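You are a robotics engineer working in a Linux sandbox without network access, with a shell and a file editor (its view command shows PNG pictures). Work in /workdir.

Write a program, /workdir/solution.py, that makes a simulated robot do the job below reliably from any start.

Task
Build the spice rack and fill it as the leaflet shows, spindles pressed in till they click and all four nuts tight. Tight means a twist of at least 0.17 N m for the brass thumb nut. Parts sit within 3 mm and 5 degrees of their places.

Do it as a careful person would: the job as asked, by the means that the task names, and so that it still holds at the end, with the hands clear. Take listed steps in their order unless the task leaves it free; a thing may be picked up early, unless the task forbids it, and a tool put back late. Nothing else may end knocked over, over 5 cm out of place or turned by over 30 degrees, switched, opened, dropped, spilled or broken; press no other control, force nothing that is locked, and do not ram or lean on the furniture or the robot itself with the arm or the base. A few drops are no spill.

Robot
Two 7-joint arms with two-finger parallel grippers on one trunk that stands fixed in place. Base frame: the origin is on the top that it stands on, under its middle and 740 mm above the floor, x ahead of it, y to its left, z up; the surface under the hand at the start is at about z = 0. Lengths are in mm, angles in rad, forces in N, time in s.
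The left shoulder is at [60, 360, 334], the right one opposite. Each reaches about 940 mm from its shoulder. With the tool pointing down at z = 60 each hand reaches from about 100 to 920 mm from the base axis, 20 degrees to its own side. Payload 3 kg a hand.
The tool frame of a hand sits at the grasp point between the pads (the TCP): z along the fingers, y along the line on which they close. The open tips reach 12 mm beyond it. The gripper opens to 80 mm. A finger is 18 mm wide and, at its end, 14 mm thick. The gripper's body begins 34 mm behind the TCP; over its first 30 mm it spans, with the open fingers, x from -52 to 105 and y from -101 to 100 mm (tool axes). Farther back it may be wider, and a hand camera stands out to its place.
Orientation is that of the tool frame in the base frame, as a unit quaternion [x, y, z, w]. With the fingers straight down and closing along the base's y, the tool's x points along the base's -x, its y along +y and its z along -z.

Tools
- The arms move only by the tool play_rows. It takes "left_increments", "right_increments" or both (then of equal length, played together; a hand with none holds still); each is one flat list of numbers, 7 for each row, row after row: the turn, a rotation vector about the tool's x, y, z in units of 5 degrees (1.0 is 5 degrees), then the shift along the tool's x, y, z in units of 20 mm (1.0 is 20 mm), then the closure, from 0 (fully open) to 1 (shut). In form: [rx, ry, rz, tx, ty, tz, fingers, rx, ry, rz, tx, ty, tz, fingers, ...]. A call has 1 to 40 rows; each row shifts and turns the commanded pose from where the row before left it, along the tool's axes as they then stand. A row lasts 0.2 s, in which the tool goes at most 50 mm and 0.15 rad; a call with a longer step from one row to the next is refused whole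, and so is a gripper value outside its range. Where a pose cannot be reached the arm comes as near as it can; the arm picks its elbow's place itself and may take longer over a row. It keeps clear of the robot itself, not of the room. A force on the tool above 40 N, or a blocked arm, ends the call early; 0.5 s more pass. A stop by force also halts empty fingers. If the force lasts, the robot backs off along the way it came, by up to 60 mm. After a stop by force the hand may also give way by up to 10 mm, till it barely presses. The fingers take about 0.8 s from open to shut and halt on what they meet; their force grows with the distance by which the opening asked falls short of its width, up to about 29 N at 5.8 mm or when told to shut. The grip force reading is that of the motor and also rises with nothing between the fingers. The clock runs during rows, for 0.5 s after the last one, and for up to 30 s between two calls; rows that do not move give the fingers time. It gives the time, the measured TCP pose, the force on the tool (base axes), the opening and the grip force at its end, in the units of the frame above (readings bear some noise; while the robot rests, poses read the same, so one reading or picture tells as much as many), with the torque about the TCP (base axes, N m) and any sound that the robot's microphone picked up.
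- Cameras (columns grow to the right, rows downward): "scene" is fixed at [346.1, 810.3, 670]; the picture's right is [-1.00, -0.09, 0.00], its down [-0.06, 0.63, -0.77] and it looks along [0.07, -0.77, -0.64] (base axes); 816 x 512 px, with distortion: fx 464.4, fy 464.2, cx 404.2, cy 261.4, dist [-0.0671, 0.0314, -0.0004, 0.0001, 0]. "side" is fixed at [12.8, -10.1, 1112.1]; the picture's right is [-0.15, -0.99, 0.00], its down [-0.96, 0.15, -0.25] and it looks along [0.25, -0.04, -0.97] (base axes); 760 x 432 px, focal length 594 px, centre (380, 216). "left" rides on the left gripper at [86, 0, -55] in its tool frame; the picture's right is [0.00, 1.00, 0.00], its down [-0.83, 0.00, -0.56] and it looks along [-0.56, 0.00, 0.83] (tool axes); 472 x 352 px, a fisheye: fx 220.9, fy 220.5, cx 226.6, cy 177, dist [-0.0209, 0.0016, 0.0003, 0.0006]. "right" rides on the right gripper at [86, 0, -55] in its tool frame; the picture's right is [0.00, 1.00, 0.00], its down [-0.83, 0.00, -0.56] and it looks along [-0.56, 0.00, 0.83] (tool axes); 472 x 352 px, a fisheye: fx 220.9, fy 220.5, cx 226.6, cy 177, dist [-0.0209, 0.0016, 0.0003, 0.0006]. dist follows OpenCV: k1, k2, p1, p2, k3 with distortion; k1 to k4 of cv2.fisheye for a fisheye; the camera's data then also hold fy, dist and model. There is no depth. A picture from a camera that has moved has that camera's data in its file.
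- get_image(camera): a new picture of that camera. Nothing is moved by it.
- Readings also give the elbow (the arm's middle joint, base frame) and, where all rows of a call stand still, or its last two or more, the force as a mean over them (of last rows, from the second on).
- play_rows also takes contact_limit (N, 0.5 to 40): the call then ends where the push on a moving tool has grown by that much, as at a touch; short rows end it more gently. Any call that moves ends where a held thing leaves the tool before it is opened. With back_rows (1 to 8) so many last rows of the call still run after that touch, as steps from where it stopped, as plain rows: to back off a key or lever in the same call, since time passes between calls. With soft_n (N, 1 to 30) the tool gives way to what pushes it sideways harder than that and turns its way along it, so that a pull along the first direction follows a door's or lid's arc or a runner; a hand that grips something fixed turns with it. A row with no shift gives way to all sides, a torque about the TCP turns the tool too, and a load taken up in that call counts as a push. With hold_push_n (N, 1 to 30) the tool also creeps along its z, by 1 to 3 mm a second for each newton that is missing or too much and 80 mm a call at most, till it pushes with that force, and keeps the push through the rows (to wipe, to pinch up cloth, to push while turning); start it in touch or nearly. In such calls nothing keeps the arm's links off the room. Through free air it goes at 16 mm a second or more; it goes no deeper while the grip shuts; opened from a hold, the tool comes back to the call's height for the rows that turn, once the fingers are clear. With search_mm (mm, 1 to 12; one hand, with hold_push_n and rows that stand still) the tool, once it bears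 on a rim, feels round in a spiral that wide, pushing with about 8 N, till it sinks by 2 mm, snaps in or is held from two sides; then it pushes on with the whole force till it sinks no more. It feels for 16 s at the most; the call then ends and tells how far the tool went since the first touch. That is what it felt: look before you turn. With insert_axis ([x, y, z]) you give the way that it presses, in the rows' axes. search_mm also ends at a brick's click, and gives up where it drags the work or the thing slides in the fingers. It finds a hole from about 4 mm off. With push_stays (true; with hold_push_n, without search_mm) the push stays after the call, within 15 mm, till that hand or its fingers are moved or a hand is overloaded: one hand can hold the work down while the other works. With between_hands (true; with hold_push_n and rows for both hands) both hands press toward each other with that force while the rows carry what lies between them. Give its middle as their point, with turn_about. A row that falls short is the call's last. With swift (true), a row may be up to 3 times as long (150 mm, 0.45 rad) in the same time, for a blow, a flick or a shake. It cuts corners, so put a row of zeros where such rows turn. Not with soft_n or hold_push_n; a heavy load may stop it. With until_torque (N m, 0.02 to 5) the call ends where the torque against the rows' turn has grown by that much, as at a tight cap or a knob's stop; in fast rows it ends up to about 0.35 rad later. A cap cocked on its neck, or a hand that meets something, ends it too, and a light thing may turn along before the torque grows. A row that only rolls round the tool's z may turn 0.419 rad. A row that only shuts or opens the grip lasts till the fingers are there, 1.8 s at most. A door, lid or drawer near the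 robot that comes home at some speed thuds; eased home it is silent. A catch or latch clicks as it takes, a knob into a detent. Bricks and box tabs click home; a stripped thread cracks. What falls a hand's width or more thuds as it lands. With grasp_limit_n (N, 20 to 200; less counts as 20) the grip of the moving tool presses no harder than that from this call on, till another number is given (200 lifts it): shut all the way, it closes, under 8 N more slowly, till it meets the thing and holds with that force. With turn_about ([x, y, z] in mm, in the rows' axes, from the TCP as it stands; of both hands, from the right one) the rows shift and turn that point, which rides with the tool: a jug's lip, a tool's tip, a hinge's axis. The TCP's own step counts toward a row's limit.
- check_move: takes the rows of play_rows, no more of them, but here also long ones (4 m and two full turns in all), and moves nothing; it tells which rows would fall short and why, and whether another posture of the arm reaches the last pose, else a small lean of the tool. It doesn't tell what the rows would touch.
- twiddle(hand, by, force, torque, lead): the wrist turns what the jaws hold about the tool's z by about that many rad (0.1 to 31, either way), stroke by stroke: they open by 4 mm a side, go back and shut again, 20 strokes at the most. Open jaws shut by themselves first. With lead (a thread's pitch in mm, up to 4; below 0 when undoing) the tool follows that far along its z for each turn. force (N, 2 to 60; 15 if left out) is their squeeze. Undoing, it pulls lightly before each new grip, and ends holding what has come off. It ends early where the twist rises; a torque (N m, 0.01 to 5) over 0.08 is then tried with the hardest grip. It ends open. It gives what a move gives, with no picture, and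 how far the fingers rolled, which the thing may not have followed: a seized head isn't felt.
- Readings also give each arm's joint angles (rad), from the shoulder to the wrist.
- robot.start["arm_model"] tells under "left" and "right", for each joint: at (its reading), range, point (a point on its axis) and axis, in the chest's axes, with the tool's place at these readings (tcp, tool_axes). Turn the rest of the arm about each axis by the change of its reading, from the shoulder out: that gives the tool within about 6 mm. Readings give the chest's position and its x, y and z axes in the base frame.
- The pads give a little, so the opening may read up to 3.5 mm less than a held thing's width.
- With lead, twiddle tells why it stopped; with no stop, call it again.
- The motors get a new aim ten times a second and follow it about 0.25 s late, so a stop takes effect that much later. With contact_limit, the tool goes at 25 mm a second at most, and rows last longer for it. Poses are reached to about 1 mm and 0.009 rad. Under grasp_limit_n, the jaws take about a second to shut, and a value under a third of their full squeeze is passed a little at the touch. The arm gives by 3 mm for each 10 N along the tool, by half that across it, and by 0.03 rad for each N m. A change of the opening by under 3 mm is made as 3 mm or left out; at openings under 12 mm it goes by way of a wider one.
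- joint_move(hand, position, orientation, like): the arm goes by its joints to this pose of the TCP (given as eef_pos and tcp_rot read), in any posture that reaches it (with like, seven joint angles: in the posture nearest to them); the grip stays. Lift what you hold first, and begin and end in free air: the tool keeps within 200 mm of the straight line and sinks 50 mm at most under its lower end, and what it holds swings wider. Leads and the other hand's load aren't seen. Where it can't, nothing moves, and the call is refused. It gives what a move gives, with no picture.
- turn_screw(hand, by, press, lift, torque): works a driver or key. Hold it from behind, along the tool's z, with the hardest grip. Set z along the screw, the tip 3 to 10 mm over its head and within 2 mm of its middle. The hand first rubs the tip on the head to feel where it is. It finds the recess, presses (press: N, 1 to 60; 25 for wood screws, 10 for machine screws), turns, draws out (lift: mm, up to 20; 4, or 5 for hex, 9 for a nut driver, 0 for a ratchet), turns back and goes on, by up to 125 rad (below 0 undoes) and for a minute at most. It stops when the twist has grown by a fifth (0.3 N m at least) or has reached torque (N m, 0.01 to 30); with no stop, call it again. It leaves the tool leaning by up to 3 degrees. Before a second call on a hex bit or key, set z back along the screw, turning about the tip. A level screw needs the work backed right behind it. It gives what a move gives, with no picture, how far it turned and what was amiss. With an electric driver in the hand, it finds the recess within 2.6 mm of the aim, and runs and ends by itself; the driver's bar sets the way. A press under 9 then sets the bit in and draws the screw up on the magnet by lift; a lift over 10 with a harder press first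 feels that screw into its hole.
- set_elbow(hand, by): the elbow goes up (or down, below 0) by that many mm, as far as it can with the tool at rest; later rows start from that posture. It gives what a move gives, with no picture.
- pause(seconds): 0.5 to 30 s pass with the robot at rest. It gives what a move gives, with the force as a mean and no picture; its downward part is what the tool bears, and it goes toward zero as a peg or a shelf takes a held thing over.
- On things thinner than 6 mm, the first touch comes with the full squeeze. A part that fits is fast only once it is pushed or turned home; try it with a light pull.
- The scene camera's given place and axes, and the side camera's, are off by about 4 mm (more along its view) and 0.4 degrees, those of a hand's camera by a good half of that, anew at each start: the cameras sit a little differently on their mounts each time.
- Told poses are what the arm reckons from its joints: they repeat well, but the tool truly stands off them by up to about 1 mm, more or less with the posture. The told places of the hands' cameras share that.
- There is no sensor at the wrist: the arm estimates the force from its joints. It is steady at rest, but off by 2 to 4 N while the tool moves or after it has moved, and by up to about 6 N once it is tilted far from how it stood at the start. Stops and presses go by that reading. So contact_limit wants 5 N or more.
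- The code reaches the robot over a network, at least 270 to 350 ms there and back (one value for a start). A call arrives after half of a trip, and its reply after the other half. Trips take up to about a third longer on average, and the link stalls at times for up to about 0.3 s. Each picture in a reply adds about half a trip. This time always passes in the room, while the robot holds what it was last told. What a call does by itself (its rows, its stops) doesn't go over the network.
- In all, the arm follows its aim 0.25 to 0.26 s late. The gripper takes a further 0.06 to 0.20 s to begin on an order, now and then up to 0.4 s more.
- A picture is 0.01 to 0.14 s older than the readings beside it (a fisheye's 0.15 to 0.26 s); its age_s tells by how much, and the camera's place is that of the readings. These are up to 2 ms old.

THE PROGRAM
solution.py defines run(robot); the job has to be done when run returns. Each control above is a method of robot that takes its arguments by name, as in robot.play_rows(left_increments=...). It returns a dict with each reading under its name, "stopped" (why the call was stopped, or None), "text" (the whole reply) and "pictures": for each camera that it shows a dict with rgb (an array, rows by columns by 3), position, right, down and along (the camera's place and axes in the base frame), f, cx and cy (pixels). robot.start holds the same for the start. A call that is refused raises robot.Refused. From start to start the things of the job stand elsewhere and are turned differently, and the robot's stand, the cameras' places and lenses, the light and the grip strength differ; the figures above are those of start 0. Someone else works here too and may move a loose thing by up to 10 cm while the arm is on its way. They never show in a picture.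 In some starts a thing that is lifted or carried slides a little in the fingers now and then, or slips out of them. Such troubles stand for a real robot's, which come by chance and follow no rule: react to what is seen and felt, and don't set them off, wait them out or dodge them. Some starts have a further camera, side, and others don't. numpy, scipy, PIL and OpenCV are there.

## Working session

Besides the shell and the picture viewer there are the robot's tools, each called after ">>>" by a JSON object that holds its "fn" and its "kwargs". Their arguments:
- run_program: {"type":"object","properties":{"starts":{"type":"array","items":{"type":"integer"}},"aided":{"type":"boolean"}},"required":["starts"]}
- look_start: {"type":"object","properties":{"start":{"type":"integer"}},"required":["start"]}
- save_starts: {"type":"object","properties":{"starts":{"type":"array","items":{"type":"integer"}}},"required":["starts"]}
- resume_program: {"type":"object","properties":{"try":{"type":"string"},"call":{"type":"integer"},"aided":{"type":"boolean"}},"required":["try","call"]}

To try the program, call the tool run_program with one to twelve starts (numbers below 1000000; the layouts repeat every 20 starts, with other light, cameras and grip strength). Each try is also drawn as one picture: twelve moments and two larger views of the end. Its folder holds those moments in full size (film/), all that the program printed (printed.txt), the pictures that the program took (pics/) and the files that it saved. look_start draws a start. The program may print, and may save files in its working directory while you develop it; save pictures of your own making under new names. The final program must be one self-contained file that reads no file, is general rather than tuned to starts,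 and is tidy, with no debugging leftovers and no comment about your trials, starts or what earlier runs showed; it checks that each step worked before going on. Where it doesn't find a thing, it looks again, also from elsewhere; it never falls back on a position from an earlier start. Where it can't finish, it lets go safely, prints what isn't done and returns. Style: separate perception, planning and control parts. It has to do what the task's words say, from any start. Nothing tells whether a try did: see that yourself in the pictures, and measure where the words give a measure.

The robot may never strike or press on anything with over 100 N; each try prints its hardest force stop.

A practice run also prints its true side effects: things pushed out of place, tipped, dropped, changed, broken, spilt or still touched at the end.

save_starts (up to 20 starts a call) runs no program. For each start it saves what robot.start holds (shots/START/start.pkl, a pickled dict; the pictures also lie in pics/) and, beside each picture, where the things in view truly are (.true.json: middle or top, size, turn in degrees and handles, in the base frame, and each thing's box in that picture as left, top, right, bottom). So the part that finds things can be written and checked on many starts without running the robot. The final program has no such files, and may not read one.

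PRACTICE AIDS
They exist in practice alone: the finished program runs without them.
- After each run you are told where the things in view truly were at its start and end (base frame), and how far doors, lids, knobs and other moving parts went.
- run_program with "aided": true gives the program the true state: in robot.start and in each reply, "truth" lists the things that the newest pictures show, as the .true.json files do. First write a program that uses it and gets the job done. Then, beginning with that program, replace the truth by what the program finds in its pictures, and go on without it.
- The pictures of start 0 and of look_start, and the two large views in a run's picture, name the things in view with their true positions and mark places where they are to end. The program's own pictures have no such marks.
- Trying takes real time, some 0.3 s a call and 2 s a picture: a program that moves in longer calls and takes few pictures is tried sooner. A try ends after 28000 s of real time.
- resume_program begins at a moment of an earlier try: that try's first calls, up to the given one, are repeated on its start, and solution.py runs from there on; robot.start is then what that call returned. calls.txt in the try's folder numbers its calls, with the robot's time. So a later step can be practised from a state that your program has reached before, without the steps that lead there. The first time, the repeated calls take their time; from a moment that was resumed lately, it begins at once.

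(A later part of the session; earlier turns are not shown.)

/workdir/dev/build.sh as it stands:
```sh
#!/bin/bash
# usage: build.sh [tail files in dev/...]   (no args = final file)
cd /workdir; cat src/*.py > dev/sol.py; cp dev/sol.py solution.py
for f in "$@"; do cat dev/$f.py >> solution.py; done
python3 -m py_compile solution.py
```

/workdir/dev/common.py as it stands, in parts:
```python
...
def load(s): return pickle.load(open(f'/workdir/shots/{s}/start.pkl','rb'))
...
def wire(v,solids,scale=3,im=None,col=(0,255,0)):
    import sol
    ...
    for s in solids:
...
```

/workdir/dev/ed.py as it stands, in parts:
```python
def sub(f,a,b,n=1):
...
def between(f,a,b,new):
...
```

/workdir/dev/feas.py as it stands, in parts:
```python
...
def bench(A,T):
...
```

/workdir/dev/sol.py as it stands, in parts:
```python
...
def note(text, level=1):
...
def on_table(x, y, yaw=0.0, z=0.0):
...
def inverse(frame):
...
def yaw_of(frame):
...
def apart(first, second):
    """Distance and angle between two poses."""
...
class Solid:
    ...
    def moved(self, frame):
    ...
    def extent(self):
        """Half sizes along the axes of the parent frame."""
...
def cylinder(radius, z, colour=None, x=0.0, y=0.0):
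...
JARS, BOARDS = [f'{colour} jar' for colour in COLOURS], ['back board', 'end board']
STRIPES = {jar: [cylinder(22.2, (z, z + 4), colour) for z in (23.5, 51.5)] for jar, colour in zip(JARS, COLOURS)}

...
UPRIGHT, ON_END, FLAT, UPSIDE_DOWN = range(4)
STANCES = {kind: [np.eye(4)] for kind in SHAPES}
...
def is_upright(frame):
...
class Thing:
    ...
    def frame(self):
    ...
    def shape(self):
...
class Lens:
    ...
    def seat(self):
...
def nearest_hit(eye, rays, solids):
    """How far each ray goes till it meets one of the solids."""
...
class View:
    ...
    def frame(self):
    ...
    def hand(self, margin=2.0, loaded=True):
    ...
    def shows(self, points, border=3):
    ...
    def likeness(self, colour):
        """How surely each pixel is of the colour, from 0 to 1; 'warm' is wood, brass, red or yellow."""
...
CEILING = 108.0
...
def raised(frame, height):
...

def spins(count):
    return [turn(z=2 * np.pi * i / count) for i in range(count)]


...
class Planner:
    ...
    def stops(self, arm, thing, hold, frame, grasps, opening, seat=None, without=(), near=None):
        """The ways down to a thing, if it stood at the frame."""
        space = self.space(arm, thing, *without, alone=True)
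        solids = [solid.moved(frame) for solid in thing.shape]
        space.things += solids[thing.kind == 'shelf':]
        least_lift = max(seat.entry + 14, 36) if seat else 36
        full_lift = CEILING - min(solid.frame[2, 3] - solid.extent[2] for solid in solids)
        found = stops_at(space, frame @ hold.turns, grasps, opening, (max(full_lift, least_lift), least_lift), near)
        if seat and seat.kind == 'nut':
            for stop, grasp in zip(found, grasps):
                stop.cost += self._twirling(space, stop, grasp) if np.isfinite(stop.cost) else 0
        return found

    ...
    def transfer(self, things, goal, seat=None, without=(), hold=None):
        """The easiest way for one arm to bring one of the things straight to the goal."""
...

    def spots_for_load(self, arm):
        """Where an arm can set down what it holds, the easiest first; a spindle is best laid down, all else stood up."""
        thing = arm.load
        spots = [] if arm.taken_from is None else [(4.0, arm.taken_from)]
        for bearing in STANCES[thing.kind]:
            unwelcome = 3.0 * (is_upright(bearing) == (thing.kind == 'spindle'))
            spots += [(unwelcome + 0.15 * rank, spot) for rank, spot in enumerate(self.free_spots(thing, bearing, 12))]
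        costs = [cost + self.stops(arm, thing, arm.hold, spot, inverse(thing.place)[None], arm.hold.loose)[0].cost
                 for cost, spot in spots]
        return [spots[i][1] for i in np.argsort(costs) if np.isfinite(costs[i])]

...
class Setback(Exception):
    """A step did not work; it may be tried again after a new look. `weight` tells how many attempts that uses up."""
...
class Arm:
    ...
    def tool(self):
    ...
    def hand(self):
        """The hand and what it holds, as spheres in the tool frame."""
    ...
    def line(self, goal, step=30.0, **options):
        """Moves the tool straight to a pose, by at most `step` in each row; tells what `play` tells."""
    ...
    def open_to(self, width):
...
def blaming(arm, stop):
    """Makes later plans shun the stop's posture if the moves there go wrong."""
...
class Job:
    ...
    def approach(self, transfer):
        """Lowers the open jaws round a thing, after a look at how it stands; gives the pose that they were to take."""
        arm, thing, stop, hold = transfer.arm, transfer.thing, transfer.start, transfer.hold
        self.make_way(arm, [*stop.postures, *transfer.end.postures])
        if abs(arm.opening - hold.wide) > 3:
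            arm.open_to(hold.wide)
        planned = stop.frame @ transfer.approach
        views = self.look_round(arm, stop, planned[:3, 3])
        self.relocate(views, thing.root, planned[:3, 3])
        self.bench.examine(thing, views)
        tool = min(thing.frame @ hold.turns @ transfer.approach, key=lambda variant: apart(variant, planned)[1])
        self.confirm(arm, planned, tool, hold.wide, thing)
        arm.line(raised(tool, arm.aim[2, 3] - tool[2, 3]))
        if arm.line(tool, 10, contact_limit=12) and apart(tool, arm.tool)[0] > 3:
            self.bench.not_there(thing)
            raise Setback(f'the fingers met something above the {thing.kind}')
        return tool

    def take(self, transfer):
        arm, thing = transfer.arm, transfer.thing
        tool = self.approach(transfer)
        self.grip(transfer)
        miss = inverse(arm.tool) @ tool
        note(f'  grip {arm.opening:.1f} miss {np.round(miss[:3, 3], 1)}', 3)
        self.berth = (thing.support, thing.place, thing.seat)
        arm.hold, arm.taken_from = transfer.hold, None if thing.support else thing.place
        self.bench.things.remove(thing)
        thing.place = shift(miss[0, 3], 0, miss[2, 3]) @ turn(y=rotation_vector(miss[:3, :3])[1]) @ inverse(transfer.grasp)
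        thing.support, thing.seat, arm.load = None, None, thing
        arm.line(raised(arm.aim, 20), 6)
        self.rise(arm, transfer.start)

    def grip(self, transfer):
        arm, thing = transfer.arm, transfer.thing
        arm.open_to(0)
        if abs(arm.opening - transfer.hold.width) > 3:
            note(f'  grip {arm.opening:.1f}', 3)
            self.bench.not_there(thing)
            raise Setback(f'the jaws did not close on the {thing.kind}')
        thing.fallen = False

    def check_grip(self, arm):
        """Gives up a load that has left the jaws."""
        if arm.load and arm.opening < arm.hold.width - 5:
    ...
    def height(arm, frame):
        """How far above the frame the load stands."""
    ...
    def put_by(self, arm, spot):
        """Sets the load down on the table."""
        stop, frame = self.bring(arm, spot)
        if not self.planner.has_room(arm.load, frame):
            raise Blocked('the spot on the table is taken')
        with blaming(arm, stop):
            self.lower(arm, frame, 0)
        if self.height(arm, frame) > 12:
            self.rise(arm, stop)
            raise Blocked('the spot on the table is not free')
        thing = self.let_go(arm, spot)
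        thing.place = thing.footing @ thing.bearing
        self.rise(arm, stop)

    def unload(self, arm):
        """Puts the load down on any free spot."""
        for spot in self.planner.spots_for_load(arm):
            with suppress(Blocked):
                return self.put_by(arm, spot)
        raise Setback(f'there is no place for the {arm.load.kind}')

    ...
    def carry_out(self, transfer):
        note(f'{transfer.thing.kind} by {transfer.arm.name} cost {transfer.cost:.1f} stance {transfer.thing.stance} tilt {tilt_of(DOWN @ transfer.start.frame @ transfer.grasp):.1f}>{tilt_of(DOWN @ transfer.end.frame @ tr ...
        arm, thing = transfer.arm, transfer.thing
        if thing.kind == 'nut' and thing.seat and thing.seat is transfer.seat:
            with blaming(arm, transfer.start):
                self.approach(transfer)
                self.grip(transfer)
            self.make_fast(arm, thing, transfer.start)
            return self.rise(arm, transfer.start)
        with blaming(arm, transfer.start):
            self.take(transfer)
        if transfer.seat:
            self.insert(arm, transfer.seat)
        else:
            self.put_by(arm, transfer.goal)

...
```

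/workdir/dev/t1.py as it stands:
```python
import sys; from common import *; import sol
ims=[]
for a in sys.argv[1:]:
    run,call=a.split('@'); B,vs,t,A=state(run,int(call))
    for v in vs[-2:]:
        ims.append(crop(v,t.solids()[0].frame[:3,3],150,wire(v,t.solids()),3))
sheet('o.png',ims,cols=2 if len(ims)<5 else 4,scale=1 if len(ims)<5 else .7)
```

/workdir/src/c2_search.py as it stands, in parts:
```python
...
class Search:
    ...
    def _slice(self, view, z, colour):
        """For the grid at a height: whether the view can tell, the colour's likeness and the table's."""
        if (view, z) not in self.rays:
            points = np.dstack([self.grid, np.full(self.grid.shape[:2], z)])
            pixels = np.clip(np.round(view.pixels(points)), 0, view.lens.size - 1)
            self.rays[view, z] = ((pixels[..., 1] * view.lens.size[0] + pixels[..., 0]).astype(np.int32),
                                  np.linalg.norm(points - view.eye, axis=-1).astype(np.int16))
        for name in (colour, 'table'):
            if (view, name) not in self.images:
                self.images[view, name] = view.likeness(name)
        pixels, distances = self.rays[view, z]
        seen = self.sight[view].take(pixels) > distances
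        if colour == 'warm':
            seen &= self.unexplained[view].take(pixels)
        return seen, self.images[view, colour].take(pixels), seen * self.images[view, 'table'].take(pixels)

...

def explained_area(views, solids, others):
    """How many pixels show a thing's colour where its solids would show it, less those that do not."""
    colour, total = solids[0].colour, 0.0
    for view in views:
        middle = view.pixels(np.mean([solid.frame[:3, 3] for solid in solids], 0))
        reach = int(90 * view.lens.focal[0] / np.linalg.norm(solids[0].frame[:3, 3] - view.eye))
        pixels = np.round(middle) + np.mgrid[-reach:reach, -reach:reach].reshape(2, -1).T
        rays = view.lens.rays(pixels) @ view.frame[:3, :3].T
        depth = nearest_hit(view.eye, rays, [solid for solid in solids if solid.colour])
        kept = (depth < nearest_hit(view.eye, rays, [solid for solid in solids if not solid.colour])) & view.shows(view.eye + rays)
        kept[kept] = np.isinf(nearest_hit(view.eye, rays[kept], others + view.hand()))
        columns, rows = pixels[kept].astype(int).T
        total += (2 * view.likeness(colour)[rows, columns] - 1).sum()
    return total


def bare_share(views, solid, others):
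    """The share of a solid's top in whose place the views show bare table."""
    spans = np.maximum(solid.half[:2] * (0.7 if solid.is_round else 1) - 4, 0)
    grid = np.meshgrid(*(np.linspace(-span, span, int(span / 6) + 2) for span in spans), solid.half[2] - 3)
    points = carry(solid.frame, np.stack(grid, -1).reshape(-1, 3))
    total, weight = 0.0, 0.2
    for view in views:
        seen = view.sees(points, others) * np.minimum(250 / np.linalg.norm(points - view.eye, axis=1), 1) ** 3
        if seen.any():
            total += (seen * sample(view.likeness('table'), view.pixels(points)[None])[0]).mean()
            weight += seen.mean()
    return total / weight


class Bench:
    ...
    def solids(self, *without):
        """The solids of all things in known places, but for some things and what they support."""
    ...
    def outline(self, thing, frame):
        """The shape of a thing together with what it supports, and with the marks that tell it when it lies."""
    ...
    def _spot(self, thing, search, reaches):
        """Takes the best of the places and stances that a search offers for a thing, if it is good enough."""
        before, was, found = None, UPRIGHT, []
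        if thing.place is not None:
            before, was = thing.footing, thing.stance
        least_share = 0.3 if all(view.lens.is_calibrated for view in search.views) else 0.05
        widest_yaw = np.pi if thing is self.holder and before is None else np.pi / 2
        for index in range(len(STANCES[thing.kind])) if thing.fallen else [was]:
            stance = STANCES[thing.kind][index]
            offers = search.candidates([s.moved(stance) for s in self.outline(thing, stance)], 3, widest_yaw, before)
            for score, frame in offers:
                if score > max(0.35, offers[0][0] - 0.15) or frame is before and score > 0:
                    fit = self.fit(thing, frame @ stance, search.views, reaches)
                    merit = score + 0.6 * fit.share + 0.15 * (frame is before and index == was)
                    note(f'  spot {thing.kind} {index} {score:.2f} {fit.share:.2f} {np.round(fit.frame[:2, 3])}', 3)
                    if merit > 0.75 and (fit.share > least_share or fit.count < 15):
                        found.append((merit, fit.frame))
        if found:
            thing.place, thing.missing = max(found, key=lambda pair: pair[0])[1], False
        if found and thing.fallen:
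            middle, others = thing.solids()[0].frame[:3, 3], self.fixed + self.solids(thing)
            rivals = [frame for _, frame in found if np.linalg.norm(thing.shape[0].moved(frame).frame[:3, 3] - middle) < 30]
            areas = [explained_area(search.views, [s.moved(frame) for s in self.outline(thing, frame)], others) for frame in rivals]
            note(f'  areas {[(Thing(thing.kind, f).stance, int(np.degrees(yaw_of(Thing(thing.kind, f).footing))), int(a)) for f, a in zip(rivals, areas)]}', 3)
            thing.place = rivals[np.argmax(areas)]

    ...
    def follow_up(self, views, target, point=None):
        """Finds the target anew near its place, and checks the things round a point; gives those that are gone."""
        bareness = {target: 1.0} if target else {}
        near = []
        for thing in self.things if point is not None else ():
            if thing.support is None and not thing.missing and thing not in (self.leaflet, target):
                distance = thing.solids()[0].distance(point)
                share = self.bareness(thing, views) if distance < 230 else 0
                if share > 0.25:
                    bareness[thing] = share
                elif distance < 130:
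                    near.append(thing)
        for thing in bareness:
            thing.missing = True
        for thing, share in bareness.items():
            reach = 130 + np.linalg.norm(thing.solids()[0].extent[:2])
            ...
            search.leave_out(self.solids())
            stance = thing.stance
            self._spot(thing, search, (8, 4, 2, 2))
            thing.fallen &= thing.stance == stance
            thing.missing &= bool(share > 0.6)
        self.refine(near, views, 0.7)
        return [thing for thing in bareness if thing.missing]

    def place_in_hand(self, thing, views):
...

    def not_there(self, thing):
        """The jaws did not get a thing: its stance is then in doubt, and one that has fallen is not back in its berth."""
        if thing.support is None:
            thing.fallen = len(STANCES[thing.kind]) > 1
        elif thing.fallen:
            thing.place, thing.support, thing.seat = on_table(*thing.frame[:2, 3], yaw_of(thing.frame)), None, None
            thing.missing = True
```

View /workdir/dev/o.png

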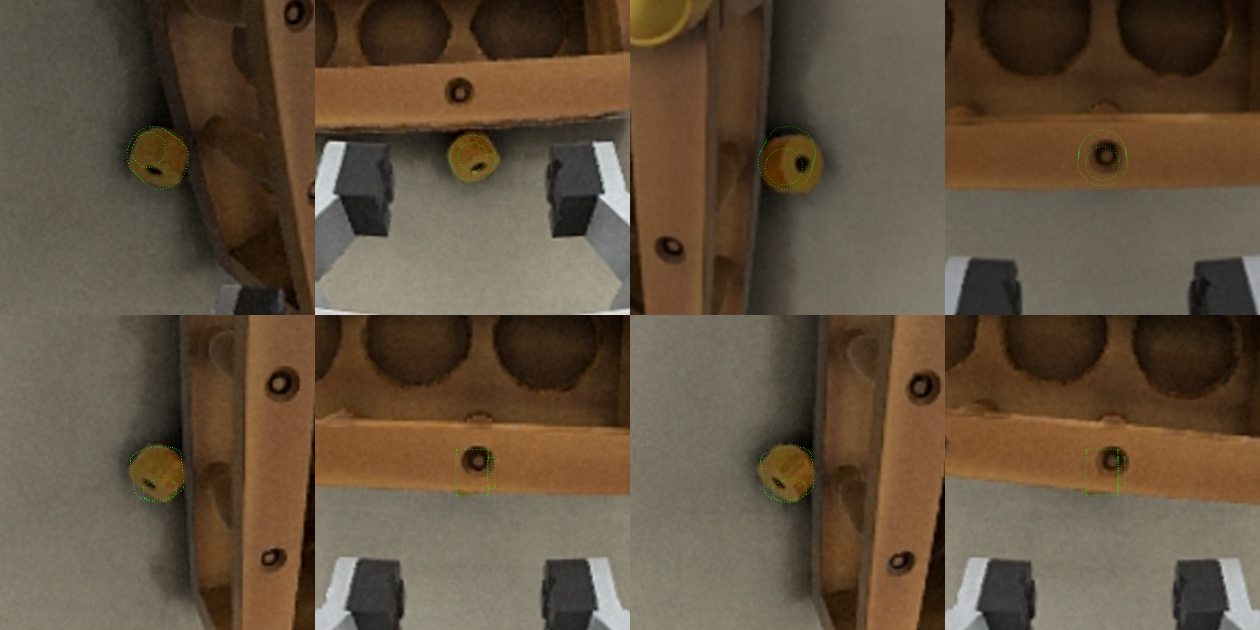

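```bash
cd /workdir/dev; cat ed.py; cat > e1.py <<'E'
from ed import *
# tall things
sub('f_', """        least_lift = max(seat.entry + 14, 36) if seat else 36
        full_lift = CEILING - min(solid.frame[2, 3] - solid.extent[2] for solid in solids)
""", """        bottom, top = height_span(solids)
        least_lift = max(seat.entry + 14 if seat else 0, (top - bottom) / 2 + 25 if top > 93 and not seat else 0, 36)
        full_lift = CEILING - bottom
""")
sub('f_', """def spins(count):""", """def height_span(solids):
    heights = [solid.frame[2, 3] + side * solid.extent[2] for solid in solids for side in (1, -1)]
    return min(heights), max(heights)


def spins(count):""")
# rough grips
sub('f_', '''    def spots_for_load(self, arm):
        """Where an arm can set down what it holds, the easiest first; a spindle is best laid down, all else stood up."""
        thing = arm.load
        spots = [] if arm.taken_from is None else [(4.0, arm.taken_from)]
        for bearing in STANCES[thing.kind]:
            unwelcome = 3.0 * (is_upright(bearing) == (thing.kind == 'spindle'))
''', '''    def spots_for_load(self, arm, stance=None):
        """Where an arm can set down what it holds, the easiest first.

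        Unless a stance is asked for, a spindle is best laid down and all else stood up.
        """
        thing = arm.load
        spots = [] if arm.taken_from is None else [(4.0, arm.taken_from)]
        for index, bearing in enumerate(STANCES[thing.kind]):
            unwelcome = 3.0 * ((index == UPRIGHT) == (thing.kind == 'spindle') if stance is None else index != stance)
''')
sub('h_', """        if arm.line(tool, 10, contact_limit=12) and apart(tool, arm.tool)[0] > 3:
            self.bench.not_there(thing)
            raise Setback(f'the fingers met something above the {thing.kind}')
        return tool
""", """        touched = arm.line(tool, 10, contact_limit=12)
        if touched and apart(tool, arm.tool)[0] > (3 if thing.stance == UPRIGHT else 18):
            self.bench.not_there(thing)
            raise Setback(f'the fingers met something above the {thing.kind}')
        if touched or thing.kind == 'spindle' and thing.stance != UPRIGHT and arm.line(raised(tool, -5), 1.2, contact_limit=6):
            arm.line(raised(arm.tool, 0.5))
        return tool
""")
sub('h_', """        miss = inverse(arm.tool) @ tool
""", """        miss = inverse(arm.tool) @ tool
        thing.fallen |= bool(arm.tool[2, 3] > tool[2, 3] + 4)
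""")
sub('h_', '''    def grip(self, transfer):
        arm, thing = transfer.arm, transfer.thing
        arm.open_to(0)
        if abs(arm.opening - transfer.hold.width) > 3:
            note(f'  grip {arm.opening:.1f}', 3)
            self.bench.not_there(thing)
            raise Setback(f'the jaws did not close on the {thing.kind}')
        thing.fallen = False
''', '''    def grip(self, transfer):
        """Closes the jaws. They may catch a toppled part askew, which then still counts as fallen."""
        arm, thing, hold = transfer.arm, transfer.thing, transfer.hold
        arm.open_to(0)
        widest = hold.width + 3 if thing.stance == UPRIGHT else hold.wide - 4
        if not hold.width - 4.5 < arm.opening < widest:
            note(f'  grip {arm.opening:.1f}', 3)
            self.bench.not_there(thing)
            raise Setback(f'the jaws did not close on the {thing.kind}')
        thing.fallen = abs(arm.opening - hold.width) > 3
''')
sub('h_', """        if self.height(arm, frame) > 12:""", """        if self.height(arm, frame) > (30 if arm.load.fallen else 12):""")
sub('h_', '''    def unload(self, arm):
        """Puts the load down on any free spot."""
        for spot in self.planner.spots_for_load(arm):''', '''    def unload(self, arm, stance=None):
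        """Puts the load down on any free spot."""
        for spot in self.planner.spots_for_load(arm, stance):''')
sub('h_', """        with blaming(arm, transfer.start):
            self.take(transfer)
        if transfer.seat:
""", """        stance = thing.stance
        with blaming(arm, transfer.start):
            self.take(transfer)
        if thing.fallen and stance != UPRIGHT:
            self.unload(arm, stance)
        elif transfer.seat:
""")
# filling
sub('b_', """STRIPES = {""", """FILLINGS = {jar: [cylinder(22.1, (0, 21), 'any')] for jar in JARS}
STRIPES = {""")
between('c2', 'def explained_area', 'def bare_share', '''def explained_area(views, solids, others):
    """How many pixels show the colours that a thing's solids would give them, less those that do not."""
    total, middle = 0.0, np.mean([solid.frame[:3, 3] for solid in solids], 0)
    for view in views:
        reach = int(90 * view.lens.focal[0] / np.linalg.norm(middle - view.eye))
        pixels = np.round(view.pixels(middle)) + np.mgrid[-reach:reach, -reach:reach].reshape(2, -1).T
        rays = view.lens.rays(pixels) @ view.frame[:3, :3].T
        depths = np.array([nearest_hit(view.eye, rays, [solid]) for solid in solids])
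        kept = np.isfinite(depths.min(0)) & view.shows(view.eye + rays)
        kept[kept] = np.isinf(nearest_hit(view.eye, rays[kept], others + view.hand()))
        for colour in {solid.colour for solid in solids} - {None}:
            columns, rows = pixels[kept & np.array([solid.colour == colour for solid in solids])[depths.argmin(0)]].astype(int).T
            total += (2 * view.likeness(colour)[rows, columns] - 1).sum()
    return total


''')
sub('c0', """        if colour == 'warm':
            return cv2""", """        if colour == 'any':
            return 1 - self.likeness('table')
        if colour == 'warm':
            return cv2""")
sub('c2', """        if found:
            thing.place, thing.missing = max(found, key=lambda pair: pair[0])[1], False
        if found and thing.fallen:
            middle, others = thing.solids()[0].frame[:3, 3], self.fixed + self.solids(thing)
            rivals = [frame for _, frame in found if np.linalg.norm(thing.shape[0].moved(frame).frame[:3, 3] - middle) < 30]
            areas = [explained_area(search.views, [s.moved(frame) for s in self.outline(thing, frame)], others) for frame in rivals]
""", """        rivals = [frame for _, frame in found] + ([thing.place] if was != UPRIGHT else [])
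        if found:
            thing.place, thing.missing = max(found, key=lambda pair: pair[0])[1], False
        if found and thing.fallen:
            middle, others = thing.solids()[0].frame[:3, 3], self.fixed + self.solids(thing)
            rivals = [frame for frame in rivals if np.linalg.norm(thing.shape[0].moved(frame).frame[:3, 3] - middle) < 30]
            areas = [explained_area(search.views, [s.moved(frame) for s in self.outline(thing, frame) + FILLINGS.get(thing.kind, [])],
                                    others) for frame in rivals]
""")
between('c2', '    def not_there', '@@END', '''    def not_there(self, thing):
        """The jaws did not get a thing: its stance is then in doubt, or, if it was already, that it is on its support."""
        if thing.support and thing.fallen:
            thing.place, thing.support, thing.seat = on_table(*thing.frame[:2, 3], yaw_of(thing.frame)), None, None
            thing.missing = True
        elif thing.support is not self.shelf:
            thing.fallen = len(STANCES[thing.kind]) > 1
''') if False else None
import re
p='/workdir/src/c2_search.py'; s=open(p).read(); i=s.index('    def not_there')
open(p,'w').write(s[:i]+'''    def not_there(self, thing):
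        """The jaws did not get a thing: its stance is then in doubt, or, if it was already, that it is on its support."""
        if thing.support and thing.fallen:
            thing.place, thing.support, thing.seat = on_table(*thing.frame[:2, 3], yaw_of(thing.frame)), None, None
            thing.missing = True
        elif thing.support is not self.shelf:
            thing.fallen = len(STANCES[thing.kind]) > 1
''')
E
python3 e1.py; cd ..; dev/build.sh devlog; cd dev; A=1 timeout 550 python3 rf.py jar 028_start58 028_start60 028_start55 2>&1 | cut -c1-220
```

```text
def sub(f,a,b,n=1):
    p='/workdir/src/'+[x for x in __import__('os').listdir('/workdir/src') if x.startswith(f)][0]
    s=open(p).read(); assert s.count(a)>=1,(f,a); assert n==0 or s.count(a)==n,(f,a,s.count(a)); open(p,'w').write(s.replace(a,b))
def between(f,a,b,new):
    "replaces from the start of a up to (not including) b"
    p='/workdir/src/'+[x for x in __import__('os').listdir('/workdir/src') if x.startswith(f)][0]
    s=open(p).read(); assert s.count(a)==1,(f,a,s.count(a)); i=s.index(a); j=s.index(b,i+1) if b else len(s); open(p,'w').write(s[:i]+new+s[j:])
start58 774 stock yellow jar st 1 at [464. 170.] axis -12 err [ 1. -1.] z22 tilt 90 yaw -102 3s ['[(1, -12, 1142), (2, -24, 10), (2, 3, 49)]']
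start60 679 stock red jar st 0 at [ 414. -361.] axis 0 err [-0. -1.] z46 tilt 0 yaw -13 3s ['[(0, 0, 1764)]']
start60 748 stock yellow jar st 1 at [285. 137.] axis -9 err [-3.  0.] z22 tilt 90 yaw 81 3s ['[(1, -9, 1237), (1, -27, -368), (2, -7, -1317)]']
start60 685 follow red jar st 0 at [ 413. -361.] axis 0 err [-1. -1.] z46 tilt 0 yaw -13 1s ['[(0, 60, 3730), (0, 60, 3729)]']
start60 757 follow yellow jar st 2 at [286. 136.] axis -8 err [-2. -1.] z22 tilt 90 yaw 81 1s ['[(2, 172, 3284), (2, 170, 3186)]']
start60 771 follow yellow jar st 2 at [292. 128.] axis -19 err [ 1. -1.] z22 tilt 90 yaw 72 1s ['[(1, 160, -1108), (1, 161, -1145), (2, 161, 3295), (2, 172, -125)]']
start60 775 follow yellow jar st 2 at [292. 128.] axis -18 err [ 1. -1.] z22 tilt 90 yaw 72 1s ['[(1, 166, -985), (2, 162, 3562), (2, 162, 3552), (2, 161, 3484)]']
start60 786 follow yellow jar st 2 at [294. 117.] axis -31 err [-0. -0.] z22 tilt 90 yaw 60 1s ['[(2, 149, 2953), (2, 162, -1389)]']
start60 791 follow yellow jar st 2 at [294. 117.] axis -31 err [-0. -0.] z22 tilt 90 yaw 60 1s ['[(1, 149, -1153), (2, 149, 2864), (2, 149, 2870), (2, 149, 2989)]']
start60 805 follow yellow jar st 2 at [292. 115.] axis -30 err [-2.  1.] z22 tilt 90 yaw 61 1s ['[(2, 149, 3027), (2, 150, 3122), (2, 149, 2771)]']
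start60 818 follow yellow jar st 2 at [292. 110.] axis -27 err [ 0. -1.] z22 tilt 90 yaw 63 1s ['[(1, 151, -951), (1, 162, -933), (2, 152, 3308), (2, 152, 3307), (2, 150, 1745)]']
start60 830 follow yellow jar st 1 at [357.  53.] axis 145 err [ 63. -45.] z22 tilt 90 yaw 55 WRONG 1s ['[(1, 138, -1364), (1, 145, -1210), (2, 152, -1488)]']
start55 380 stock black jar st 1 at [ 365. -230.] axis -35 err [-1. -1.] z22 tilt 90 yaw 53 4s ['[(1, -35, 3), (1, -67, -318)]']
start55 390 follow black jar st 2 at [ 367. -228.] axis -37 err [1. 1.] z22 tilt 90 yaw 53 1s ['[(2, 142, 12), (2, 142, -1), (2, 138, -340)]']
start55 405 follow black jar st 2 at [ 355. -232.] axis -28 err [-2. -1.] z22 tilt 90 yaw 63 1s ['[(2, 151, 1080), (2, 142, -1650)]']
start55 409 follow black jar st 2 at [ 355. -232.] axis -28 err [-2. -1.] z22 tilt 90 yaw 63 1s ['[(2, 152, 1392), (2, 151, 1404)]']
```

```bash
cd /workdir/dev; python3 - <<'E'
from ed import *
sub('h_','if not hold.width - 4.5 < arm.opening < widest:','if not hold.width - 3 < arm.opening < widest:')
sub('h_','thing.fallen = abs(arm.opening - hold.width) > 3','thing.fallen = arm.opening > hold.width + 3')
E
cd ..; dev/build.sh devlog
cd dev; python3 smoke.py 025_start13 70 2>&1 | tail -3
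```

```text
diverged/ended at 72 joint_move vs joint_move
```

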